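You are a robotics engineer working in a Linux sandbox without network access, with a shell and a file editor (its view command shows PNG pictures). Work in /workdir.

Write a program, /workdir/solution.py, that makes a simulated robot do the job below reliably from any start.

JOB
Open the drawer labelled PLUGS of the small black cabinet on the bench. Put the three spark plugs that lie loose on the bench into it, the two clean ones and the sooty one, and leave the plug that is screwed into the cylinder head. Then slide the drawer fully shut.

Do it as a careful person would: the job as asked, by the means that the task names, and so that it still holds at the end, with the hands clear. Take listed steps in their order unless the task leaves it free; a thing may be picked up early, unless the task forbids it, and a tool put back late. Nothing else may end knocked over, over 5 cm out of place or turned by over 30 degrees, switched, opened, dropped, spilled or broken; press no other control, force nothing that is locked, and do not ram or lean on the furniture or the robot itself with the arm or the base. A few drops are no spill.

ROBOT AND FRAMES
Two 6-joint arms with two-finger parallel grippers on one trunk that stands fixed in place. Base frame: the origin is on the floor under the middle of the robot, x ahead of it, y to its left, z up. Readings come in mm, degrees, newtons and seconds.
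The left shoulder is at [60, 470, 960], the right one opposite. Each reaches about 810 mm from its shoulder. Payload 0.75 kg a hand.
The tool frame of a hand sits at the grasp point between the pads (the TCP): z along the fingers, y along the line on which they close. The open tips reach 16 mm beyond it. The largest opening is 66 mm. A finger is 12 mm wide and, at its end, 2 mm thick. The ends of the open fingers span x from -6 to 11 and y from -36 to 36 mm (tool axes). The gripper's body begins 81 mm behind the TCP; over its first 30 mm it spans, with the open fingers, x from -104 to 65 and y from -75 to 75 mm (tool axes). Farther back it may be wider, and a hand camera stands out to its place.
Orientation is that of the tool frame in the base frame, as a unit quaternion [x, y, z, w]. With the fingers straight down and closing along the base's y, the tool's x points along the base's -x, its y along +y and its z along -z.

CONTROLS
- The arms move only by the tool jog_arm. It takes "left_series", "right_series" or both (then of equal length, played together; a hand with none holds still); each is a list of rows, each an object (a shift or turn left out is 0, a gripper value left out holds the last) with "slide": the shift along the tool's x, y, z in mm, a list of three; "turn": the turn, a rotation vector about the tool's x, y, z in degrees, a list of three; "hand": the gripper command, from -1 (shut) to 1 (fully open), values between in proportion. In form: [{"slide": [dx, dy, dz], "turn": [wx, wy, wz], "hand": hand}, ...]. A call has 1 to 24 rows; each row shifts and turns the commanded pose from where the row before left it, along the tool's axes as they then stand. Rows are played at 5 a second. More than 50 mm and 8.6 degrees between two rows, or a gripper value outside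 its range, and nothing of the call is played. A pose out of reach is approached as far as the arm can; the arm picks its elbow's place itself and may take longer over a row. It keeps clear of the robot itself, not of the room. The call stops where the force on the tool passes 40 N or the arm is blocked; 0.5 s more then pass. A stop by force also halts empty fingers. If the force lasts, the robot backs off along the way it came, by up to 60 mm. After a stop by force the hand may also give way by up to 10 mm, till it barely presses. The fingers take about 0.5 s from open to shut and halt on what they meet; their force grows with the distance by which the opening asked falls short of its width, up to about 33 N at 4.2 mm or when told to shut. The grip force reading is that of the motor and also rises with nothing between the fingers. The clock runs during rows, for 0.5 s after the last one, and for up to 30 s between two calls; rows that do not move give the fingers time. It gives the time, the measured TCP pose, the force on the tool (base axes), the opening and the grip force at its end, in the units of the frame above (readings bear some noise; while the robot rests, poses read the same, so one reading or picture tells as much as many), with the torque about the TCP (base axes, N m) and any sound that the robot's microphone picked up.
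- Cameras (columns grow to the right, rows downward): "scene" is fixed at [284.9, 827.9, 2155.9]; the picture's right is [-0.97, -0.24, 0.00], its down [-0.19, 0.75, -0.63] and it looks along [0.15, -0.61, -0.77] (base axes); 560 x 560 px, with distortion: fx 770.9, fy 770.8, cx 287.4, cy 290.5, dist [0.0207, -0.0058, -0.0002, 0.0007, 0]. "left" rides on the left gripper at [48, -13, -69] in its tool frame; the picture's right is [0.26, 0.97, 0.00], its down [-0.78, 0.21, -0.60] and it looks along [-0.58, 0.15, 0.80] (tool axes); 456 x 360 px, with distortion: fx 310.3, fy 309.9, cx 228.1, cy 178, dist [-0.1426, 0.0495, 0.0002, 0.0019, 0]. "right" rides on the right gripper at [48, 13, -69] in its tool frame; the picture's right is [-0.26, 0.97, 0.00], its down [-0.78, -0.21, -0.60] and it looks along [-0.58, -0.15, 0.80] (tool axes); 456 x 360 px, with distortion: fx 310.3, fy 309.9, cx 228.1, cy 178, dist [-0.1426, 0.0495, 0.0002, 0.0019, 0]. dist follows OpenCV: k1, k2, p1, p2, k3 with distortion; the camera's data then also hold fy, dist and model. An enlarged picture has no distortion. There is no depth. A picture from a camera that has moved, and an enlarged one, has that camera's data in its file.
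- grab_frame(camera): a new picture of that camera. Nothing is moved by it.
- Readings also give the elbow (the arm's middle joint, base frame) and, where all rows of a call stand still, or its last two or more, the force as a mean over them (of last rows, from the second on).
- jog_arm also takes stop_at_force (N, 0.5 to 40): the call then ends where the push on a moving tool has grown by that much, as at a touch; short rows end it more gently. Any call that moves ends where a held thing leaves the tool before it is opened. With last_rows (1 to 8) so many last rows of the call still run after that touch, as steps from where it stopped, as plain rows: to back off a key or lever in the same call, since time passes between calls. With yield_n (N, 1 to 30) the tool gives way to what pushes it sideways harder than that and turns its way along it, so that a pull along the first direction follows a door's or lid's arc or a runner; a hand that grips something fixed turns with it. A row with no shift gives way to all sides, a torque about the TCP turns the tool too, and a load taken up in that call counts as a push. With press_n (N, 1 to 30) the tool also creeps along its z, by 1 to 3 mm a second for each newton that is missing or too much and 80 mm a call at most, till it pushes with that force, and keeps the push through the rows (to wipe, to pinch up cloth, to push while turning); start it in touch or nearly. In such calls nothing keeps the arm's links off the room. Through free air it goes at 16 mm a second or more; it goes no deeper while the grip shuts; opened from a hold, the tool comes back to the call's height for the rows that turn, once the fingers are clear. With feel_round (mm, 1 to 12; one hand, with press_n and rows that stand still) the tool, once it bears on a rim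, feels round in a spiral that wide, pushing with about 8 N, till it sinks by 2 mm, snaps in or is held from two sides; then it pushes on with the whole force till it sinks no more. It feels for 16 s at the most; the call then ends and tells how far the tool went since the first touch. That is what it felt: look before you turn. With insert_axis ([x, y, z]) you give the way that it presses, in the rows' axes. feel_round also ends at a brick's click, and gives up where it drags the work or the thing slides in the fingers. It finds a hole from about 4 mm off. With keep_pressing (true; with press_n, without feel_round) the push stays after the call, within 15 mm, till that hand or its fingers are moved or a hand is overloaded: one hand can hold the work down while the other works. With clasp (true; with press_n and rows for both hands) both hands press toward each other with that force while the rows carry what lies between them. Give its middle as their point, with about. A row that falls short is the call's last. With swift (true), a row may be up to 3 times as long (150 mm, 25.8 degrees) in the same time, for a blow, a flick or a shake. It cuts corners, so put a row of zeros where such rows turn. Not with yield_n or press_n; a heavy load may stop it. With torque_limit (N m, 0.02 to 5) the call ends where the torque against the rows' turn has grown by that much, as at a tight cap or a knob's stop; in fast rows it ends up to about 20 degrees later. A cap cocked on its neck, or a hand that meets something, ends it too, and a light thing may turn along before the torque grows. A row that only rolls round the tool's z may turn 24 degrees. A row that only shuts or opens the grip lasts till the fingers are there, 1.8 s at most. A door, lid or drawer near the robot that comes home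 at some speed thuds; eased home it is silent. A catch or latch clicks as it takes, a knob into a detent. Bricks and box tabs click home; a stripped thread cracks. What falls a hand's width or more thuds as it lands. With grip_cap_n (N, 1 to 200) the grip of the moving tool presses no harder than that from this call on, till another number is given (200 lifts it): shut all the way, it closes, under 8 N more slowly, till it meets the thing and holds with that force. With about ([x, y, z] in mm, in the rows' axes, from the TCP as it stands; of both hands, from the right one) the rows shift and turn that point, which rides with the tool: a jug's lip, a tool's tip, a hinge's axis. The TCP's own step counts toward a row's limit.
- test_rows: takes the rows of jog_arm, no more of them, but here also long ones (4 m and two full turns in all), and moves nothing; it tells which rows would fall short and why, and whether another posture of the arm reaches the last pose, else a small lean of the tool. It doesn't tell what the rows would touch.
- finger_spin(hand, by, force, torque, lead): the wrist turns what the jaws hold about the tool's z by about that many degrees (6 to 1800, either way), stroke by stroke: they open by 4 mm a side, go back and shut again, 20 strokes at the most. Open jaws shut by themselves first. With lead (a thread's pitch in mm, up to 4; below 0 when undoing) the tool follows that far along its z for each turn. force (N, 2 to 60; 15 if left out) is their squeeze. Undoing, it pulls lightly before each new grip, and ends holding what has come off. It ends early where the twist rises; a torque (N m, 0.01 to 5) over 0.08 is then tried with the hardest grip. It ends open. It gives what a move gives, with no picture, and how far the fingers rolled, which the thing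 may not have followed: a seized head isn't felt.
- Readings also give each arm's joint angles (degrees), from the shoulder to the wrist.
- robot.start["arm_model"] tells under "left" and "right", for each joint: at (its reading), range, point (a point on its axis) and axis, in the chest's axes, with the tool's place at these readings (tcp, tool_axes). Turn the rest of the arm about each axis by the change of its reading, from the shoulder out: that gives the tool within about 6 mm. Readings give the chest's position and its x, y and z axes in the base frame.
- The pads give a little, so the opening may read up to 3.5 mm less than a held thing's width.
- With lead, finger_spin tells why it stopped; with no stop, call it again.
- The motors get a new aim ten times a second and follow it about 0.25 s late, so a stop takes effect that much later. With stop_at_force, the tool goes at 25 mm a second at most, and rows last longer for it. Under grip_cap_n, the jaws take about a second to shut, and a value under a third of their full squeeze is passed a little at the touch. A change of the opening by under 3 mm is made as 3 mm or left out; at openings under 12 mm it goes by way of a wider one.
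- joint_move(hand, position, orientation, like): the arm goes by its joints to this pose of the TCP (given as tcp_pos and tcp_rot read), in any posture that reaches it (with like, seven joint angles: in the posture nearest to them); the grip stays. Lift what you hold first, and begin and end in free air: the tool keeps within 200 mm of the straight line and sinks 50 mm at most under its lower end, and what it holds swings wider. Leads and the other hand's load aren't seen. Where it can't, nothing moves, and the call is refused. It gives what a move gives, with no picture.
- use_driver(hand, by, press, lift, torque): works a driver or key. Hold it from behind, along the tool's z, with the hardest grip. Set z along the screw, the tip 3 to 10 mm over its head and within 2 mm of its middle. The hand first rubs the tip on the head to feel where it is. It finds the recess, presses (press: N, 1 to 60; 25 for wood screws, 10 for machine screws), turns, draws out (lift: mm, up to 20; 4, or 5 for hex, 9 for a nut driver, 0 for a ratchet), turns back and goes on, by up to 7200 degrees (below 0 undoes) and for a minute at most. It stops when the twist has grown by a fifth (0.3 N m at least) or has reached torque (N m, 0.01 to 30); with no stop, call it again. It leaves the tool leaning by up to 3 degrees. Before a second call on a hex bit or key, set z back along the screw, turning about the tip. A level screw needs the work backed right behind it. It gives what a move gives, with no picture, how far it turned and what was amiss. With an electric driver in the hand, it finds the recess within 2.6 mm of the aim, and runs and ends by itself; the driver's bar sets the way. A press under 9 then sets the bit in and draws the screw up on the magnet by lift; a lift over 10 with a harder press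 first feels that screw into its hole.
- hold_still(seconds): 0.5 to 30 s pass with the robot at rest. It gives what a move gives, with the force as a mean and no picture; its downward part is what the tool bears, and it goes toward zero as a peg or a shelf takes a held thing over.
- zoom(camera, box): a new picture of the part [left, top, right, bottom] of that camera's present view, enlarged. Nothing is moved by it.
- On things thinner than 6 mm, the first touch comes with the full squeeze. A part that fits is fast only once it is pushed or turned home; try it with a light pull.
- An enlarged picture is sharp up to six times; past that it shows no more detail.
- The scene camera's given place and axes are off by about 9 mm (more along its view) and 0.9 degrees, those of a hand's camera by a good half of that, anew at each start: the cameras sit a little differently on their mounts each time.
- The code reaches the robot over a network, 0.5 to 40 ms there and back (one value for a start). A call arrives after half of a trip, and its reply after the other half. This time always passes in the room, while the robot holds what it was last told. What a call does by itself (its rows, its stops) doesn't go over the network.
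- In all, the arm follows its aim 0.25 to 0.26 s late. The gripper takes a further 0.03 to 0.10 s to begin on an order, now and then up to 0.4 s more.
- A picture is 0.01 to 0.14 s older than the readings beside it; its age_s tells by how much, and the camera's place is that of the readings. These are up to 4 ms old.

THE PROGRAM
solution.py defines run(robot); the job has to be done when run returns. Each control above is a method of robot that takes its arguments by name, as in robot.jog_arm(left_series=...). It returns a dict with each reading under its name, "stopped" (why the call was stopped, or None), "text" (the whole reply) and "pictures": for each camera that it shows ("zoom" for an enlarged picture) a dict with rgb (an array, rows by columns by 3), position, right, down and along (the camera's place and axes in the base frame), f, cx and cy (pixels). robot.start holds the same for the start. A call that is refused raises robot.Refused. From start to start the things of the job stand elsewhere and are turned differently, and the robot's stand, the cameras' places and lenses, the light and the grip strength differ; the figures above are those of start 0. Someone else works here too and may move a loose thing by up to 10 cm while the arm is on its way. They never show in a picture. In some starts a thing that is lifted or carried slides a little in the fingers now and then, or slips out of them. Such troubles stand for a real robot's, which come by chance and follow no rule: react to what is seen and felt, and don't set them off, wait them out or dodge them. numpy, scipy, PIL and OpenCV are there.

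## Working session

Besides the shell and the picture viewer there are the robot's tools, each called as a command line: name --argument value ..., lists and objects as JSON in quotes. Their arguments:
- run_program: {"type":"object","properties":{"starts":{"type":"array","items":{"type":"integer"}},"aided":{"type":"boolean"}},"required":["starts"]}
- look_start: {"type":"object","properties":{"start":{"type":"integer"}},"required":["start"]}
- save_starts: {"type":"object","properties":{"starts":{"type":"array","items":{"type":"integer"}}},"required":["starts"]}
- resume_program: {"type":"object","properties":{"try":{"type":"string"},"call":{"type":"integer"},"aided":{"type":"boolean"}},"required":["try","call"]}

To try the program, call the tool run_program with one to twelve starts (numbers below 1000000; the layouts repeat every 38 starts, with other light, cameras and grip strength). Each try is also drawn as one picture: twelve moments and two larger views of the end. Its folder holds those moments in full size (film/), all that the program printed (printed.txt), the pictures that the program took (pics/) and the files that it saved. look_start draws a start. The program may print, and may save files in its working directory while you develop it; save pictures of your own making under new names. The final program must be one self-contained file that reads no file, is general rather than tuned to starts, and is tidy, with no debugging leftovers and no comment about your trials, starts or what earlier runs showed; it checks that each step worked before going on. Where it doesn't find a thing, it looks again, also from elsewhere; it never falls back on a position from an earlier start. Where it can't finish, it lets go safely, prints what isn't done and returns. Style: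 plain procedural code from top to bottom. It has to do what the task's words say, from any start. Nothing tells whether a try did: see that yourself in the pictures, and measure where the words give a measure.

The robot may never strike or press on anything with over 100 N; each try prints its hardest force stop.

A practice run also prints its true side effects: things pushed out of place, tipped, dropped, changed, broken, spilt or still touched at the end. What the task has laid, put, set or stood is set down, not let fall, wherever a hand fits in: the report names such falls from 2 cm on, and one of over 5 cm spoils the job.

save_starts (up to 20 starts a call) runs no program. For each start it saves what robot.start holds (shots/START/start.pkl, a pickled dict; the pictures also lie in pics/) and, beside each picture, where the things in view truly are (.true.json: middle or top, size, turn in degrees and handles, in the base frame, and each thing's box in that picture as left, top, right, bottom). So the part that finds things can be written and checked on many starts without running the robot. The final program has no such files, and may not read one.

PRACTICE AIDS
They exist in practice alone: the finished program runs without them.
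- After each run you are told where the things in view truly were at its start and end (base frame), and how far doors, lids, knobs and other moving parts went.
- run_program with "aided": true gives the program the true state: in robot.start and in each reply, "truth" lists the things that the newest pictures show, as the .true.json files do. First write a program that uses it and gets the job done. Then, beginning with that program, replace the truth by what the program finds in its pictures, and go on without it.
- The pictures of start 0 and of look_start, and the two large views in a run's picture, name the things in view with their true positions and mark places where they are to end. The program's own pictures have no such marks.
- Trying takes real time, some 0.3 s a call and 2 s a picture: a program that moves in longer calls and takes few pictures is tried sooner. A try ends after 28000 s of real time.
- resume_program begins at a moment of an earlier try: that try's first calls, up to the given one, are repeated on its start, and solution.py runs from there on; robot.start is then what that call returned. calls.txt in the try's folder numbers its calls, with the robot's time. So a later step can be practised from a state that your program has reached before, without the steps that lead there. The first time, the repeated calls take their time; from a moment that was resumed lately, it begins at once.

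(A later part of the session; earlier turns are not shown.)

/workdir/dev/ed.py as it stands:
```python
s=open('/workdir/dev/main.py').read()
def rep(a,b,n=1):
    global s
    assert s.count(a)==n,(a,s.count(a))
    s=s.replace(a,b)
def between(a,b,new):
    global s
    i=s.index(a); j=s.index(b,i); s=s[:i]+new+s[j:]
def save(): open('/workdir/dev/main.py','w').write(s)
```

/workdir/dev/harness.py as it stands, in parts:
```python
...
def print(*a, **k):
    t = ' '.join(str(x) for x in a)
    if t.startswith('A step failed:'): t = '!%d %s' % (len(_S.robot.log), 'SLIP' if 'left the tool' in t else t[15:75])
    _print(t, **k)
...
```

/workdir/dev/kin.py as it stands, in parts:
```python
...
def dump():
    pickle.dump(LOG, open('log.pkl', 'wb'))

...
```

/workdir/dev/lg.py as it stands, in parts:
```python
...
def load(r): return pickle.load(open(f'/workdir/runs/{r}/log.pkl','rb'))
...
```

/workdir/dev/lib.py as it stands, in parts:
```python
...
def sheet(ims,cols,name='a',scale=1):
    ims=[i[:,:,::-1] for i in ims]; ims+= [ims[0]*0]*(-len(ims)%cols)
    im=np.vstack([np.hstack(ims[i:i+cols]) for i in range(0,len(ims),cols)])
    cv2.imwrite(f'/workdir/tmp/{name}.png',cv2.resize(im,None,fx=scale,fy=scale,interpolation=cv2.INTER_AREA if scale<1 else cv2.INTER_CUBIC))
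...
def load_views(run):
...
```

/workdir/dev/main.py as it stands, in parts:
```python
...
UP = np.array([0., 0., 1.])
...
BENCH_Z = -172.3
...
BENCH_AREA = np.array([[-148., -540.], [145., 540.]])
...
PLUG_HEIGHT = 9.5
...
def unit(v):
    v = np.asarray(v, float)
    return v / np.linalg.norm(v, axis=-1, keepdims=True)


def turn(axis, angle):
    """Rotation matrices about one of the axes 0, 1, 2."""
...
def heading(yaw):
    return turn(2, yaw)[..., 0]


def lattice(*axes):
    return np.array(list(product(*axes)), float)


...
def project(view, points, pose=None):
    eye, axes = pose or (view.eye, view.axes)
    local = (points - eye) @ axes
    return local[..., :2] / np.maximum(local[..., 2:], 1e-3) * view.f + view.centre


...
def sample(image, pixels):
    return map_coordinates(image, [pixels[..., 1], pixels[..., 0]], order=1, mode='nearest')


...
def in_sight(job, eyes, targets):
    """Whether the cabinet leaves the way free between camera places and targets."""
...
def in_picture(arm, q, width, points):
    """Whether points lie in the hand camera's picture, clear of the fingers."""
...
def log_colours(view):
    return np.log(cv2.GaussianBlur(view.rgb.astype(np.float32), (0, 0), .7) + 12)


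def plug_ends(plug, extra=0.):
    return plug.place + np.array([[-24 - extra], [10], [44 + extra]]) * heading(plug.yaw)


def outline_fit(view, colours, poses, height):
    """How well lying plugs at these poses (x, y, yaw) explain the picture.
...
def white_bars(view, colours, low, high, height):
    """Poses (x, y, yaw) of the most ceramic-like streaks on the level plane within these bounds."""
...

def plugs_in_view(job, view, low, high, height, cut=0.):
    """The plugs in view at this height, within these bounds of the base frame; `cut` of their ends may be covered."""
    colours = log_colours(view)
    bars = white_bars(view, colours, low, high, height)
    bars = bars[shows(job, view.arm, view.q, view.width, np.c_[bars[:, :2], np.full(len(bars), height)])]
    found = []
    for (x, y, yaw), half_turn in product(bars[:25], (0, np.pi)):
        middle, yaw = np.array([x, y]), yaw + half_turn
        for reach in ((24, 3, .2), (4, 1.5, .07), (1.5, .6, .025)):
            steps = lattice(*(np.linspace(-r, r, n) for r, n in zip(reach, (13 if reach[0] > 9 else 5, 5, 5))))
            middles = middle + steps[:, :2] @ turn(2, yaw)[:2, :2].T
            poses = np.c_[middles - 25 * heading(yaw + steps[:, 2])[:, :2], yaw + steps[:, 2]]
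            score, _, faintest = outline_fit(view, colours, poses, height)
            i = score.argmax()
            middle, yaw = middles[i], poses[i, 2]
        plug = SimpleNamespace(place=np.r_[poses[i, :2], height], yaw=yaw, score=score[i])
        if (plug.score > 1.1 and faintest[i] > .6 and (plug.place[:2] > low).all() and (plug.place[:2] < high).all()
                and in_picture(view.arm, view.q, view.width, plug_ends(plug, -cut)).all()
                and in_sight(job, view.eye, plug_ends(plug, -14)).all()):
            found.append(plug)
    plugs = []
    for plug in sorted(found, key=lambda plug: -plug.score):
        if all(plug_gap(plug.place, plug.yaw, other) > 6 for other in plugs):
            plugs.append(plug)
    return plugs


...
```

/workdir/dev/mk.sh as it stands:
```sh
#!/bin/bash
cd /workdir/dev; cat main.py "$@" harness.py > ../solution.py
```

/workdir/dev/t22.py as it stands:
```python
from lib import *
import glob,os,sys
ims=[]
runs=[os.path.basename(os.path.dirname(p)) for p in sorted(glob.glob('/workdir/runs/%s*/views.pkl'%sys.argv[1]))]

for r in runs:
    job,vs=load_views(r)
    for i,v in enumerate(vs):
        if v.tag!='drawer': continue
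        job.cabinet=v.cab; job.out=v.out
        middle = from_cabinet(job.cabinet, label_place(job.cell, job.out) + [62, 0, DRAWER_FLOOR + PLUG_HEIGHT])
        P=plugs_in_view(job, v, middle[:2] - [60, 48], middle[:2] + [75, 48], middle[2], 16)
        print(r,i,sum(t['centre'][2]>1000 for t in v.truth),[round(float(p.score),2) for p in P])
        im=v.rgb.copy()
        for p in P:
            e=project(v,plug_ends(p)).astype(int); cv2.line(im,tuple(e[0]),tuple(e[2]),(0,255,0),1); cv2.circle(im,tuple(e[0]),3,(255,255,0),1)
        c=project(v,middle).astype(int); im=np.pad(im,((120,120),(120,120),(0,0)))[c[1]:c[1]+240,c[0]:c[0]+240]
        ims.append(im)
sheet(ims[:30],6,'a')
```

run_program --starts '[26,25,23]' --aided true

```text
start 26: the program ran to its end; ended at 399 s after 122 calls; force stops 0; side effects: none; picture: runs/025_start26/film.png
truly, at the start (base frame, mm): plugs drawer middle [645.0, -84.0, 1073.0], slid to 0.0 (shut 0.0, open 121.0); spark plug middle [571.0, -425.0, 930.0], turned -18.0 degrees; sooty spark plug middle [493.0, 264.0, 930.0], turned 117.0 degrees; spark plug middle [650.0, 85.0, 930.0], turned 57.0 degrees; nuts drawer middle [645.0, -296.0, 1073.0], slid to 0.0 (shut 0.0, open 121.0); needles drawer middle [645.0, -295.0, 1009.0], slid to 0.0 (shut 0.0, open 121.0); nut middle [687.0, -280.0, 1067.0], turned -91.0 degrees; gaskets drawer middle [645.0, -295.0, 945.0], slid to 0.0 (shut 0.0, open 121.0); additive bottle cap middle [740.0, -530.0, 1129.0], turned -90.0 degrees; fuses drawer middle [645.0, -190.0, 1073.0], slid to 0.0 (shut 0.0, open 121.0); screwdriver middle [690.0, 426.0, 931.0], turned -90.0 degrees
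truly, at the end (base frame, mm): plugs drawer middle [645.0, -84.0, 1073.0], slid to 0.0 (shut 0.0, open 121.0); spark plug middle [571.0, -425.0, 930.0], turned -18.0 degrees; sooty spark plug middle [493.0, 264.0, 930.0], turned 117.0 degrees; spark plug middle [552.0, 0.0, 930.0], turned -174.0 degrees; nuts drawer middle [645.0, -296.0, 1073.0], slid to 0.0 (shut 0.0, open 121.0); needles drawer middle [645.0, -295.0, 1009.0], slid to 0.0 (shut 0.0, open 121.0); nut middle [687.0, -280.0, 1067.0], turned -91.0 degrees; gaskets drawer middle [645.0, -295.0, 945.0], slid to 0.0 (shut 0.0, open 121.0); additive bottle cap middle [740.0, -530.0, 1129.0], turned -90.0 degrees; screwdriver middle [690.0, 426.0, 931.0], turned -90.0 degrees; fuses drawer middle [645.0, -190.0, 1073.0], slid to 0.0 (shut 0.0, open 121.0)
truly, parts that move: plugs drawer slides from 0 (shut) to 121 (open) mm: 0 at the start, 0 to 0 on the way, 0 at the end; nuts drawer slides from 0 (shut) to 121 (open) mm: 0 at the start, 0 to 0 on the way, 0 at the end; needles drawer slides from 0 (shut) to 121 (open) mm: 0 at the start, 0 to 0 on the way, 0 at the end; gaskets drawer slides from 0 (shut) to 121 (open) mm: 0 at the start, 0 to 0 on the way, 0 at the end; fuses drawer slides from 0 (shut) to 121 (open) mm: 0 at the start, 0 to 0 on the way, 0 at the end; clips drawer slides from 0 (shut) to 121 (open) mm: 0 at the start, 0 to 0 on the way, 0 at the end; springs drawer slides from 0 (shut) to 121 (open) mm: 0 at the start, 0 to 0 on the way, 0 at the end; floats drawer slides from 0 (shut) to 121 (open) mm: 0 at the start, 0 to 0 on the way, 0 at the end
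[ 587.  -68. 1089.]
plugs [(-78, 337, 118), (67, 159, 57), (-26, -338, 341)]
58 RAKE l [ 67 158] 58 [-59. -42.   0.]
plugs [(49, 107, 99), (-78, 338, 119), (-26, -338, 341)]
69 RAKE l [ 47 107] 98 [-72.  -5.  -1.]
plugs [(5, 106, 145), (-78, 338, 119), (-26, -338, 341)]
81 RAKE l [-13 119] 320 [-63.  -5.  -0.]
plugs [(-3, 101, 170), (-78, 338, 119), (-26, -338, 341)]
93 RAKE l [-30 106] 344 [-69. -12.   0.]
plugs [(-6, 97, 177), (-77, 339, 119), (-26, -338, 341)]
110 RAKE l [-6 97] 177 [-68. -22.  -0.]
plugs [(-43, 84, 357), (-77, 339, 119), (-26, -338, 341)]
Not done: only 0 of 3 plugs are in the drawer.

start 25: the program ran to its end; ended at 332 s after 114 calls; force stops 0; side effects: none; picture: runs/025_start25/film.png
truly, at the start (base frame, mm): plugs drawer middle [645.0, 116.0, 1073.0], slid to 0.0 (shut 0.0, open 121.0); spark plug middle [652.0, -209.0, 930.0], turned -85.0 degrees; sooty spark plug middle [616.0, 341.0, 930.0], turned -105.0 degrees; spark plug middle [496.0, 203.0, 930.0], turned -77.0 degrees
truly, at the end (base frame, mm): plugs drawer middle [645.0, 116.0, 1073.0], slid to 0.0 (shut 0.0, open 121.0); sooty spark plug middle [505.0, 344.0, 930.0], turned -102.0 degrees; spark plug middle [496.0, 203.0, 930.0], turned -77.0 degrees
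truly, parts that move: plugs drawer slides from 0 (shut) to 121 (open) mm: 0 at the start, 0 to 0 on the way, 0 at the end; nuts drawer slides from 0 (shut) to 121 (open) mm: 0 at the start, 0 to 0 on the way, 0 at the end; needles drawer slides from 0 (shut) to 121 (open) mm: 0 at the start, 0 to 0 on the way, 0 at the end; fuses drawer slides from 0 (shut) to 121 (open) mm: 0 at the start, 0 to 0 on the way, 0 at the end; gaskets drawer slides from 0 (shut) to 121 (open) mm: 0 at the start, 0 to 0 on the way, 0 at the end; clips drawer slides from 0 (shut) to 121 (open) mm: 0 at the start, 0 to 0 on the way, 0 at the end; floats drawer slides from 0 (shut) to 121 (open) mm: 0 at the start, 0 to 0 on the way, 0 at the end; springs drawer slides from 0 (shut) to 121 (open) mm: 0 at the start, 0 to 0 on the way, 0 at the end
[ 576.  112. 1092.]
plugs [(75, -314, 275), (42, 235, 255), (-83, 99, 284)]
64 RAKE r [  74 -314] 274 [-72.  -6.  -1.]
plugs [(2, -323, 273), (42, 235, 255), (-83, 99, 284)]
75 RAKE r [   0 -323] 274 [-63.   1.   0.]
plugs [(-42, -310, 242), (42, 235, 255), (-83, 99, 284)]
90 RAKE l [ 41 237] 254 [-62.   0.  -0.]
plugs [(-15, 237, 260), (-42, -310, 242), (-83, 99, 284)]
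102 RAKE l [-16 236] 260 [-59.  -0.  -0.]
plugs [(-69, 241, 256), (-42, -310, 242), (-83, 99, 284)]
Not done: only 0 of 3 plugs are in the drawer.

start 23: the program ran to its end; ended at 286 s after 84 calls; force stops 0; side effects: none; picture: runs/025_start23/film.png
truly, at the start (base frame, mm): plugs drawer middle [645.0, -84.0, 1073.0], slid to 0.0 (shut 0.0, open 121.0); spark plug middle [512.0, -344.0, 930.0], turned -128.0 degrees; sooty spark plug middle [500.0, 167.0, 930.0], turned 76.0 degrees; spark plug middle [651.0, 141.0, 930.0], turned 24.0 degrees; nuts drawer middle [645.0, -296.0, 1073.0], slid to 0.0 (shut 0.0, open 121.0); needles drawer middle [645.0, -295.0, 1009.0], slid to 0.0 (shut 0.0, open 121.0); nut middle [687.0, -315.0, 1067.0], turned -86.0 degrees; gaskets drawer middle [645.0, -295.0, 945.0], slid to 0.0 (shut 0.0, open 121.0); additive bottle cap middle [740.0, -530.0, 1129.0], turned -90.0 degrees; screwdriver middle [690.0, 426.0, 931.0], turned -90.0 degrees
truly, at the end (base frame, mm): plugs drawer middle [645.0, -84.0, 1073.0], slid to 0.0 (shut 0.0, open 121.0); spark plug middle [512.0, -344.0, 930.0], turned -128.0 degrees; sooty spark plug middle [500.0, 167.0, 930.0], turned 76.0 degrees; spark plug middle [521.0, 72.0, 930.0], turned 46.0 degrees; nuts drawer middle [645.0, -296.0, 1073.0], slid to 0.0 (shut 0.0, open 121.0); needles drawer middle [645.0, -295.0, 1009.0], slid to 0.0 (shut 0.0, open 121.0); gaskets drawer middle [645.0, -295.0, 945.0], slid to 0.0 (shut 0.0, open 121.0); screwdriver middle [690.0, 426.0, 931.0], turned -90.0 degrees
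truly, parts that move: plugs drawer slides from 0 (shut) to 121 (open) mm: 0 at the start, 0 to 0 on the way, 0 at the end; nuts drawer slides from 0 (shut) to 121 (open) mm: 0 at the start, 0 to 0 on the way, 0 at the end; needles drawer slides from 0 (shut) to 121 (open) mm: 0 at the start, 0 to 0 on the way, 0 at the end; gaskets drawer slides from 0 (shut) to 121 (open) mm: 0 at the start, 0 to 0 on the way, 0 at the end; fuses drawer slides from 0 (shut) to 121 (open) mm: 0 at the start, 0 to 0 on the way, 0 at the end; clips drawer slides from 0 (shut) to 121 (open) mm: -0 at the start, -0 to -0 on the way, -0 at the end; springs drawer slides from 0 (shut) to 121 (open) mm: 0 at the start, 0 to 0 on the way, 0 at the end; floats drawer slides from 0 (shut) to 121 (open) mm: 0 at the start, 0 to 0 on the way, 0 at the end
[ 575.  -90. 1094.]
plugs [(-57, -252, 230), (-78, 238, 76), (64, 217, 25)]
45 RAKE l [ 62 223] 18 [-68. -20.   0.]
plugs [(30, 208, 7), (-57, -252, 230), (-78, 238, 76)]
55 RAKE l [ 33 210] 8 [-66.  -3.  -0.]
plugs [(-80, 239, 74), (2, 202, 356), (-57, -252, 230)]
65 RAKE l [  4 203] 358 [-68. -24.  -0.]
plugs [(-80, 239, 74), (-11, 182, 26), (-57, -252, 230)]
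75 RAKE l [-11 186] 26 [-69. -20.   0.]
plugs [(-80, 238, 74), (-64, 146, 45), (-57, -252, 230)]
Not done: only 0 of 3 plugs are in the drawer.
```

```bash
cd /workdir/dev; cat > t37.py <<'E'
from lib import *
import glob,os
runs=[os.path.basename(os.path.dirname(p)) for p in sorted(glob.glob('/workdir/runs/0*/views.pkl'))]
runs=[r for r in runs if int(r[:3])>=18][int(sys.argv[1])::2]
D=[]
for r in runs:
    job,vs=load_views(r)
    for i,v in enumerate(vs):
        if v.tag!='bench' or not v.truth: continue
        job.cabinet=v.cab; job.out=v.out
        low,high=job.cabinet[:2]+BENCH_AREA
        P=plugs_in_view(job,v,low,high,job.cabinet[2]+BENCH_Z+PLUG_HEIGHT)
        for p in P:
            mid=p.place+12*heading(p.yaw)
            t=min(v.truth,key=lambda t:np.linalg.norm(t['centre']-mid)); d=np.linalg.norm((t['centre']-mid)[:2])
            dy=(np.degrees(p.yaw)-t['yaw']+180)%360-180
            D.append((r,i,v,p,d,dy,t))
pickle.dump(D,open(f'/workdir/tmp/det{sys.argv[1]}.pkl','wb'))
E
(python t37.py 0 & python t37.py 1; wait); cat > t38.py <<'E'
from lib import *
D=pickle.load(open('/workdir/tmp/det0.pkl','rb'))+pickle.load(open('/workdir/tmp/det1.pkl','rb'))
print(len(D)); ims=[]
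for r,i,v,p,d,dy,t in D:
    if d>30 or abs(dy)>20:
        s=unit(v.eye-p.place)
        print(r,i,'d %.0f dy %.0f score %.2f dist %.0f elev %.0f along %.2f'%(d,dy,p.score,np.linalg.norm(v.eye-p.place),np.degrees(np.arcsin(s[2])),s@heading(p.yaw)),t['name'][:5])
        im=v.rgb.copy(); e=project(v,plug_ends(p)).astype(int); cv2.circle(im,tuple(e[0]),2,(255,0,0),1); cv2.circle(im,tuple(e[2]),2,(0,255,0),1)
        c=e[1]; im=np.pad(im,((70,70),(70,70),(0,0)))[c[1]:c[1]+140,c[0]:c[0]+140]; ims.append(im)
sheet(ims,5,'a',2)
E
python t38.py
```

```text
319
021_start27 14 d 10 dy -178 score 1.35 dist 187 elev 86 along 0.04 spark
023_start24 13 d 10 dy -177 score 1.29 dist 220 elev 81 along -0.06 spark
025_start26 9 d 17 dy 177 score 1.28 dist 198 elev 77 along -0.13 spark
025_start26 11 d 16 dy 175 score 1.21 dist 210 elev 73 along -0.02 spark
025_start26 14 d 14 dy 171 score 1.25 dist 325 elev 58 along -0.51 spark
```

View /workdir/tmp/a.png

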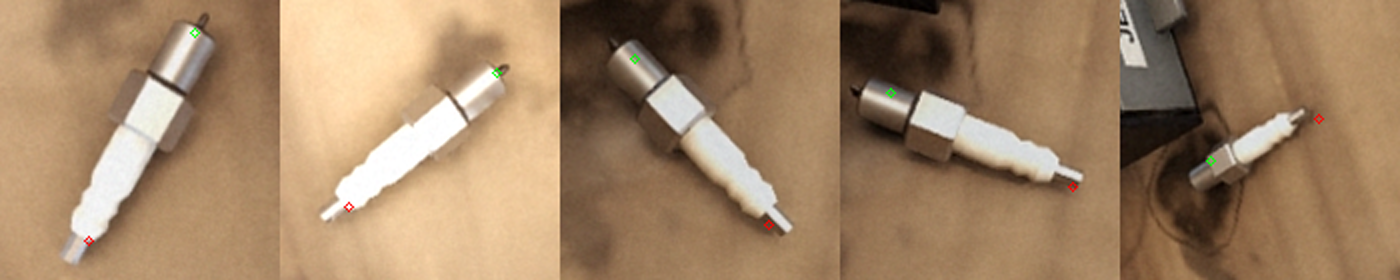

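```bash
cd /workdir/dev; cat > t39.py <<'E'
from lib import *
D=pickle.load(open('/workdir/tmp/det0.pkl','rb'))+pickle.load(open('/workdir/tmp/det1.pkl','rb'))
def refine(v,colours,middle,yaw,h):
    for reach in ((24, 3, .2), (4, 1.5, .07), (1.5, .6, .025)):
        steps = lattice(*(np.linspace(-r, r, n) for r, n in zip(reach, (13 if reach[0] > 9 else 5, 5, 5))))
        middles = middle + steps[:, :2] @ turn(2, yaw)[:2, :2].T
        poses = np.c_[middles - 25 * heading(yaw + steps[:, 2])[:, :2], yaw + steps[:, 2]]
        score, _, faintest = outline_fit(v, colours, poses, h)
        i = score.argmax(); middle, yaw = middles[i], poses[i, 2]
    return SimpleNamespace(place=np.r_[poses[i,:2],h],yaw=yaw,score=score[i],faint=faintest[i])
def uneven(v,colours,p):
    pts=p.place+4*UP+np.linspace(12,36,33)[:,None]*heading(p.yaw)
    b=sample(colours.min(2),project(v,pts)); return np.ptp(b)
R=[]
for r,i,v,p,d,dy,t in D:
    c=log_colours(v); yaw=p.yaw+(np.pi if abs(dy)>90 else 0)
    mid=(p.place+12*heading(p.yaw))[:2]
    mid=mid+13*heading(yaw)[:2]
    g=refine(v,c,mid,yaw,p.place[2]); b=refine(v,c,mid,yaw+np.pi,p.place[2]); b2=refine(v,c,mid-18*heading(yaw)[:2],yaw+np.pi,p.place[2])
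    b=max(b,b2,key=lambda x:x.score)
    R.append((g.score,g.faint,uneven(v,c,g),b.score,b.faint,uneven(v,c,b)))
    if b.score>g.score-.12: print(r,i,np.array(R[-1]))
R=np.array(R); print(np.percentile(R,[0,2,10,50,90,98,100],axis=0))
for w in (0,.3,.6,1,1.5):
    m=(R[:,0]-w*R[:,2])-(R[:,3]-w*R[:,5]); print(w,np.sort(m)[:8])
E
python t39.py
```

```text
020_start13 11 [1.35 0.89 0.08 1.26 0.72 0.66]
020_start17 2 [1.37 0.97 0.02 1.27 0.67 0.62]
021_start19 13 [1.43 0.97 0.02 1.35 0.89 0.4 ]
021_start21 22 [1.47 0.96 0.01 1.38 0.84 0.55]
021_start23 16 [1.38 0.91 0.18 1.28 0.71 0.99]
021_start25 8 [1.38 0.88 0.01 1.28 0.85 1.07]
021_start27 14 [1.34 0.96 0.02 1.35 0.82 1.3 ]
023_start21 1 [1.31 0.91 0.1  1.21 0.76 0.3 ]
024_start24 0 [1.26 0.99 0.07 1.15 0.81 0.06]
024_start24 4 [1.25 1.   0.07 1.25 0.72 0.39]
024_start24 8 [1.15 0.97 0.02 1.15 0.54 0.31]
021_start24 6 [1.3  0.99 0.1  1.2  0.68 0.51]
021_start28 1 [1.13 0.66 0.04 1.03 0.57 0.05]
021_start28 6 [1.35 0.92 0.   1.24 0.75 0.22]
023_start24 13 [1.26 0.91 0.01 1.29 0.67 0.89]
023_start24 15 [1.33 0.86 0.01 1.23 0.79 0.19]
025_start23 5 [1.28 0.88 0.29 1.17 0.66 0.38]
025_start26 9 [1.34 0.96 0.02 1.35 0.95 0.71]
[[1.13 0.64 0.   0.84 0.08 0.  ]
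 [1.23 0.74 0.   0.9  0.16 0.02]
 [1.33 0.87 0.01 0.97 0.3  0.11]
 [1.46 0.95 0.05 1.13 0.69 0.41]
 [1.58 0.98 0.21 1.24 0.89 0.79]
 [1.64 0.99 0.66 1.32 0.93 1.08]
 [1.7  1.   0.95 1.38 0.97 1.74]]
0 [-0.02 -0.02 -0.01 -0.    0.01  0.09  0.09  0.09]
0.3 [0.09 0.1  0.1  0.11 0.13 0.14 0.15 0.15]
0.6 [0.01 0.09 0.1  0.1  0.11 0.12 0.13 0.14]
1 [-0.22 -0.16 -0.07  0.02  0.03  0.06  0.06  0.09]
1.5 [-0.5  -0.47 -0.34 -0.07 -0.06 -0.04 -0.03  0.09]
```

```bash
cd /workdir/dev; cat > e6.py <<'E'
exec(open('ed.py').read())
rep('''    for plug in sorted(found, key=lambda plug: -plug.score):''','''    for plug in sorted(found, key=lambda plug: blemish(view, colours, plug) / 2 - plug.score):''')
rep('''def plugs_in_view(job''','''def blemish(view, colours, plug):
    """How uneven the ceramic looks. It tells a plug from its mirror image, as the bright metal has a dark ring."""
    crest = plug.place + 4 * UP + np.linspace(12, 36, 33)[:, None] * heading(plug.yaw)
    return min(np.ptp(sample(colours.min(2), project(view, crest))), .5)


def plugs_in_view(job''')
save()
E
python e6.py; (python t37.py 0 & python t37.py 1; wait); python t38.py
cat > t40.py <<'E'
from lib import *
job,vs=load_views('025_start26')
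for i in (11,14):
    v=vs[i]; job.cabinet=v.cab; low,high=job.cabinet[:2]+BENCH_AREA; h=job.cabinet[2]+BENCH_Z+PLUG_HEIGHT
    c=log_colours(v); bars=white_bars(v,c,low,high,h); t=min(v.truth,key=lambda t:abs(t['centre'][1]-30)); print(t['centre'],t['yaw'])
    for x,y,yaw0 in bars:
        if np.hypot(x-t['centre'][0],y-t['centre'][1])>50: continue
        for ht in (0,np.pi):
            middle,yaw=np.array([x,y]),yaw0+ht
            for reach in ((24, 3, .2), (4, 1.5, .07), (1.5, .6, .025)):
                steps = lattice(*(np.linspace(-r, r, n) for r, n in zip(reach, (13 if reach[0] > 9 else 5, 5, 5))))
                middles = middle + steps[:, :2] @ turn(2, yaw)[:2, :2].T
                poses = np.c_[middles - 25 * heading(yaw + steps[:, 2])[:, :2], yaw + steps[:, 2]]
                score, _, faintest = outline_fit(v, c, poses, h)
                k = score.argmax(); middle, yaw = middles[k], poses[k, 2]
            p=SimpleNamespace(place=np.r_[poses[k,:2],h],yaw=yaw)
            print(i,(x,y),p.place,np.degrees(yaw).round(),score[k],faintest[k],in_picture(v.arm,v.q,v.width,plug_ends(p)),in_sight(job,v.eye,plug_ends(p,-14)))
E
python t40.py
```

```text
319
025_start26 9 d 17 dy 177 score 1.28 dist 198 elev 77 along -0.13 spark
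025_start26 11 d 16 dy 175 score 1.21 dist 210 elev 73 along -0.02 spark
025_start26 14 d 14 dy 171 score 1.25 dist 325 elev 58 along -0.51 spark
[561.0, 19.0, 930.0] 169.0
11 (np.float64(593.0424737470096), np.float64(27.61158459987155)) [595.45  20.85 926.25] 155.0 1.0804573 0.2830054 [ True  True  True] [ True  True  True]
11 (np.float64(593.0424737470096), np.float64(27.61158459987155)) [555.18  36.99 926.25] 344.0 1.2094929 0.68968445 [ True  True  True] [ True  True  True]
11 (np.float64(591.0424737470096), np.float64(-2.3884154001284514)) [586.29   4.3  926.25] -6.0 0.7068729 -0.066221796 [ True  True  True] [ True  True  True]
11 (np.float64(591.0424737470096), np.float64(-2.3884154001284514)) [645.39   3.67 926.25] 186.0 0.86609936 0.0049047708 [ True  True  True] [ True  True  True]
[552.0, 0.0, 930.0] -174.0
14 (np.float64(585.0424737470096), np.float64(15.611584599871549)) [542.08  14.85 926.25] -3.0 1.2463499 0.6865699 [ True  True  True] [ True  True  True]
14 (np.float64(585.0424737470096), np.float64(15.611584599871549)) [592.4   11.47 926.25] 174.0 1.058155 0.4684475 [ True  True  True] [ True  True  True]
```

```bash
cd /workdir/dev; cat > e7.py <<'E'
exec(open('ed.py').read())
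rep('''        for reach in ((24, 3, .2), (4, 1.5, .07), (1.5, .6, .025)):
            steps = lattice(*(np.linspace(-r, r, n) for r, n in zip(reach, (13 if reach[0] > 9 else 5, 5, 5))))
''','''        for reach in ((48, 4.5, .2), (6, 3, .1), (3, 1.5, .05), (1.5, .6, .025)):
            steps = lattice(*(np.linspace(-r, r, n) for r, n in zip(reach, (25 if reach[0] > 9 else 5, 5, 5))))
''')
save()
E
python e7.py; time (python t37.py 0 & python t37.py 1; wait); python t38.py; python t22.py 02[013] | awk '{n=gsub(/[0-9]\.[0-9]+/,"x"); t[$3" "n]++} END{for(k in t) print k, t[k]}' | sort
```

```text
319
1 1 22
2 1 3
2 2 24
3 2 9
3 3 20
real	1m36.022s
user	2m56.870s
sys	0m1.997s
Traceback (most recent call last):
  File "/workdir/dev/t38.py", line 10, in <module>
    sheet(ims,5,'a',2)
    ~~~~~^^^^^^^^^^^^^
  File "/workdir/dev/lib.py", line 5, in sheet
    ims=[i[:,:,::-1] for i in ims]; ims+= [ims[0]*0]*(-len(ims)%cols)
                                           ~~~^^^
IndexError: list index out of range
```

```bash
cd /workdir/dev; ./mk.sh; cp main.py old/main_v3.py
```

```text
(no output)
```

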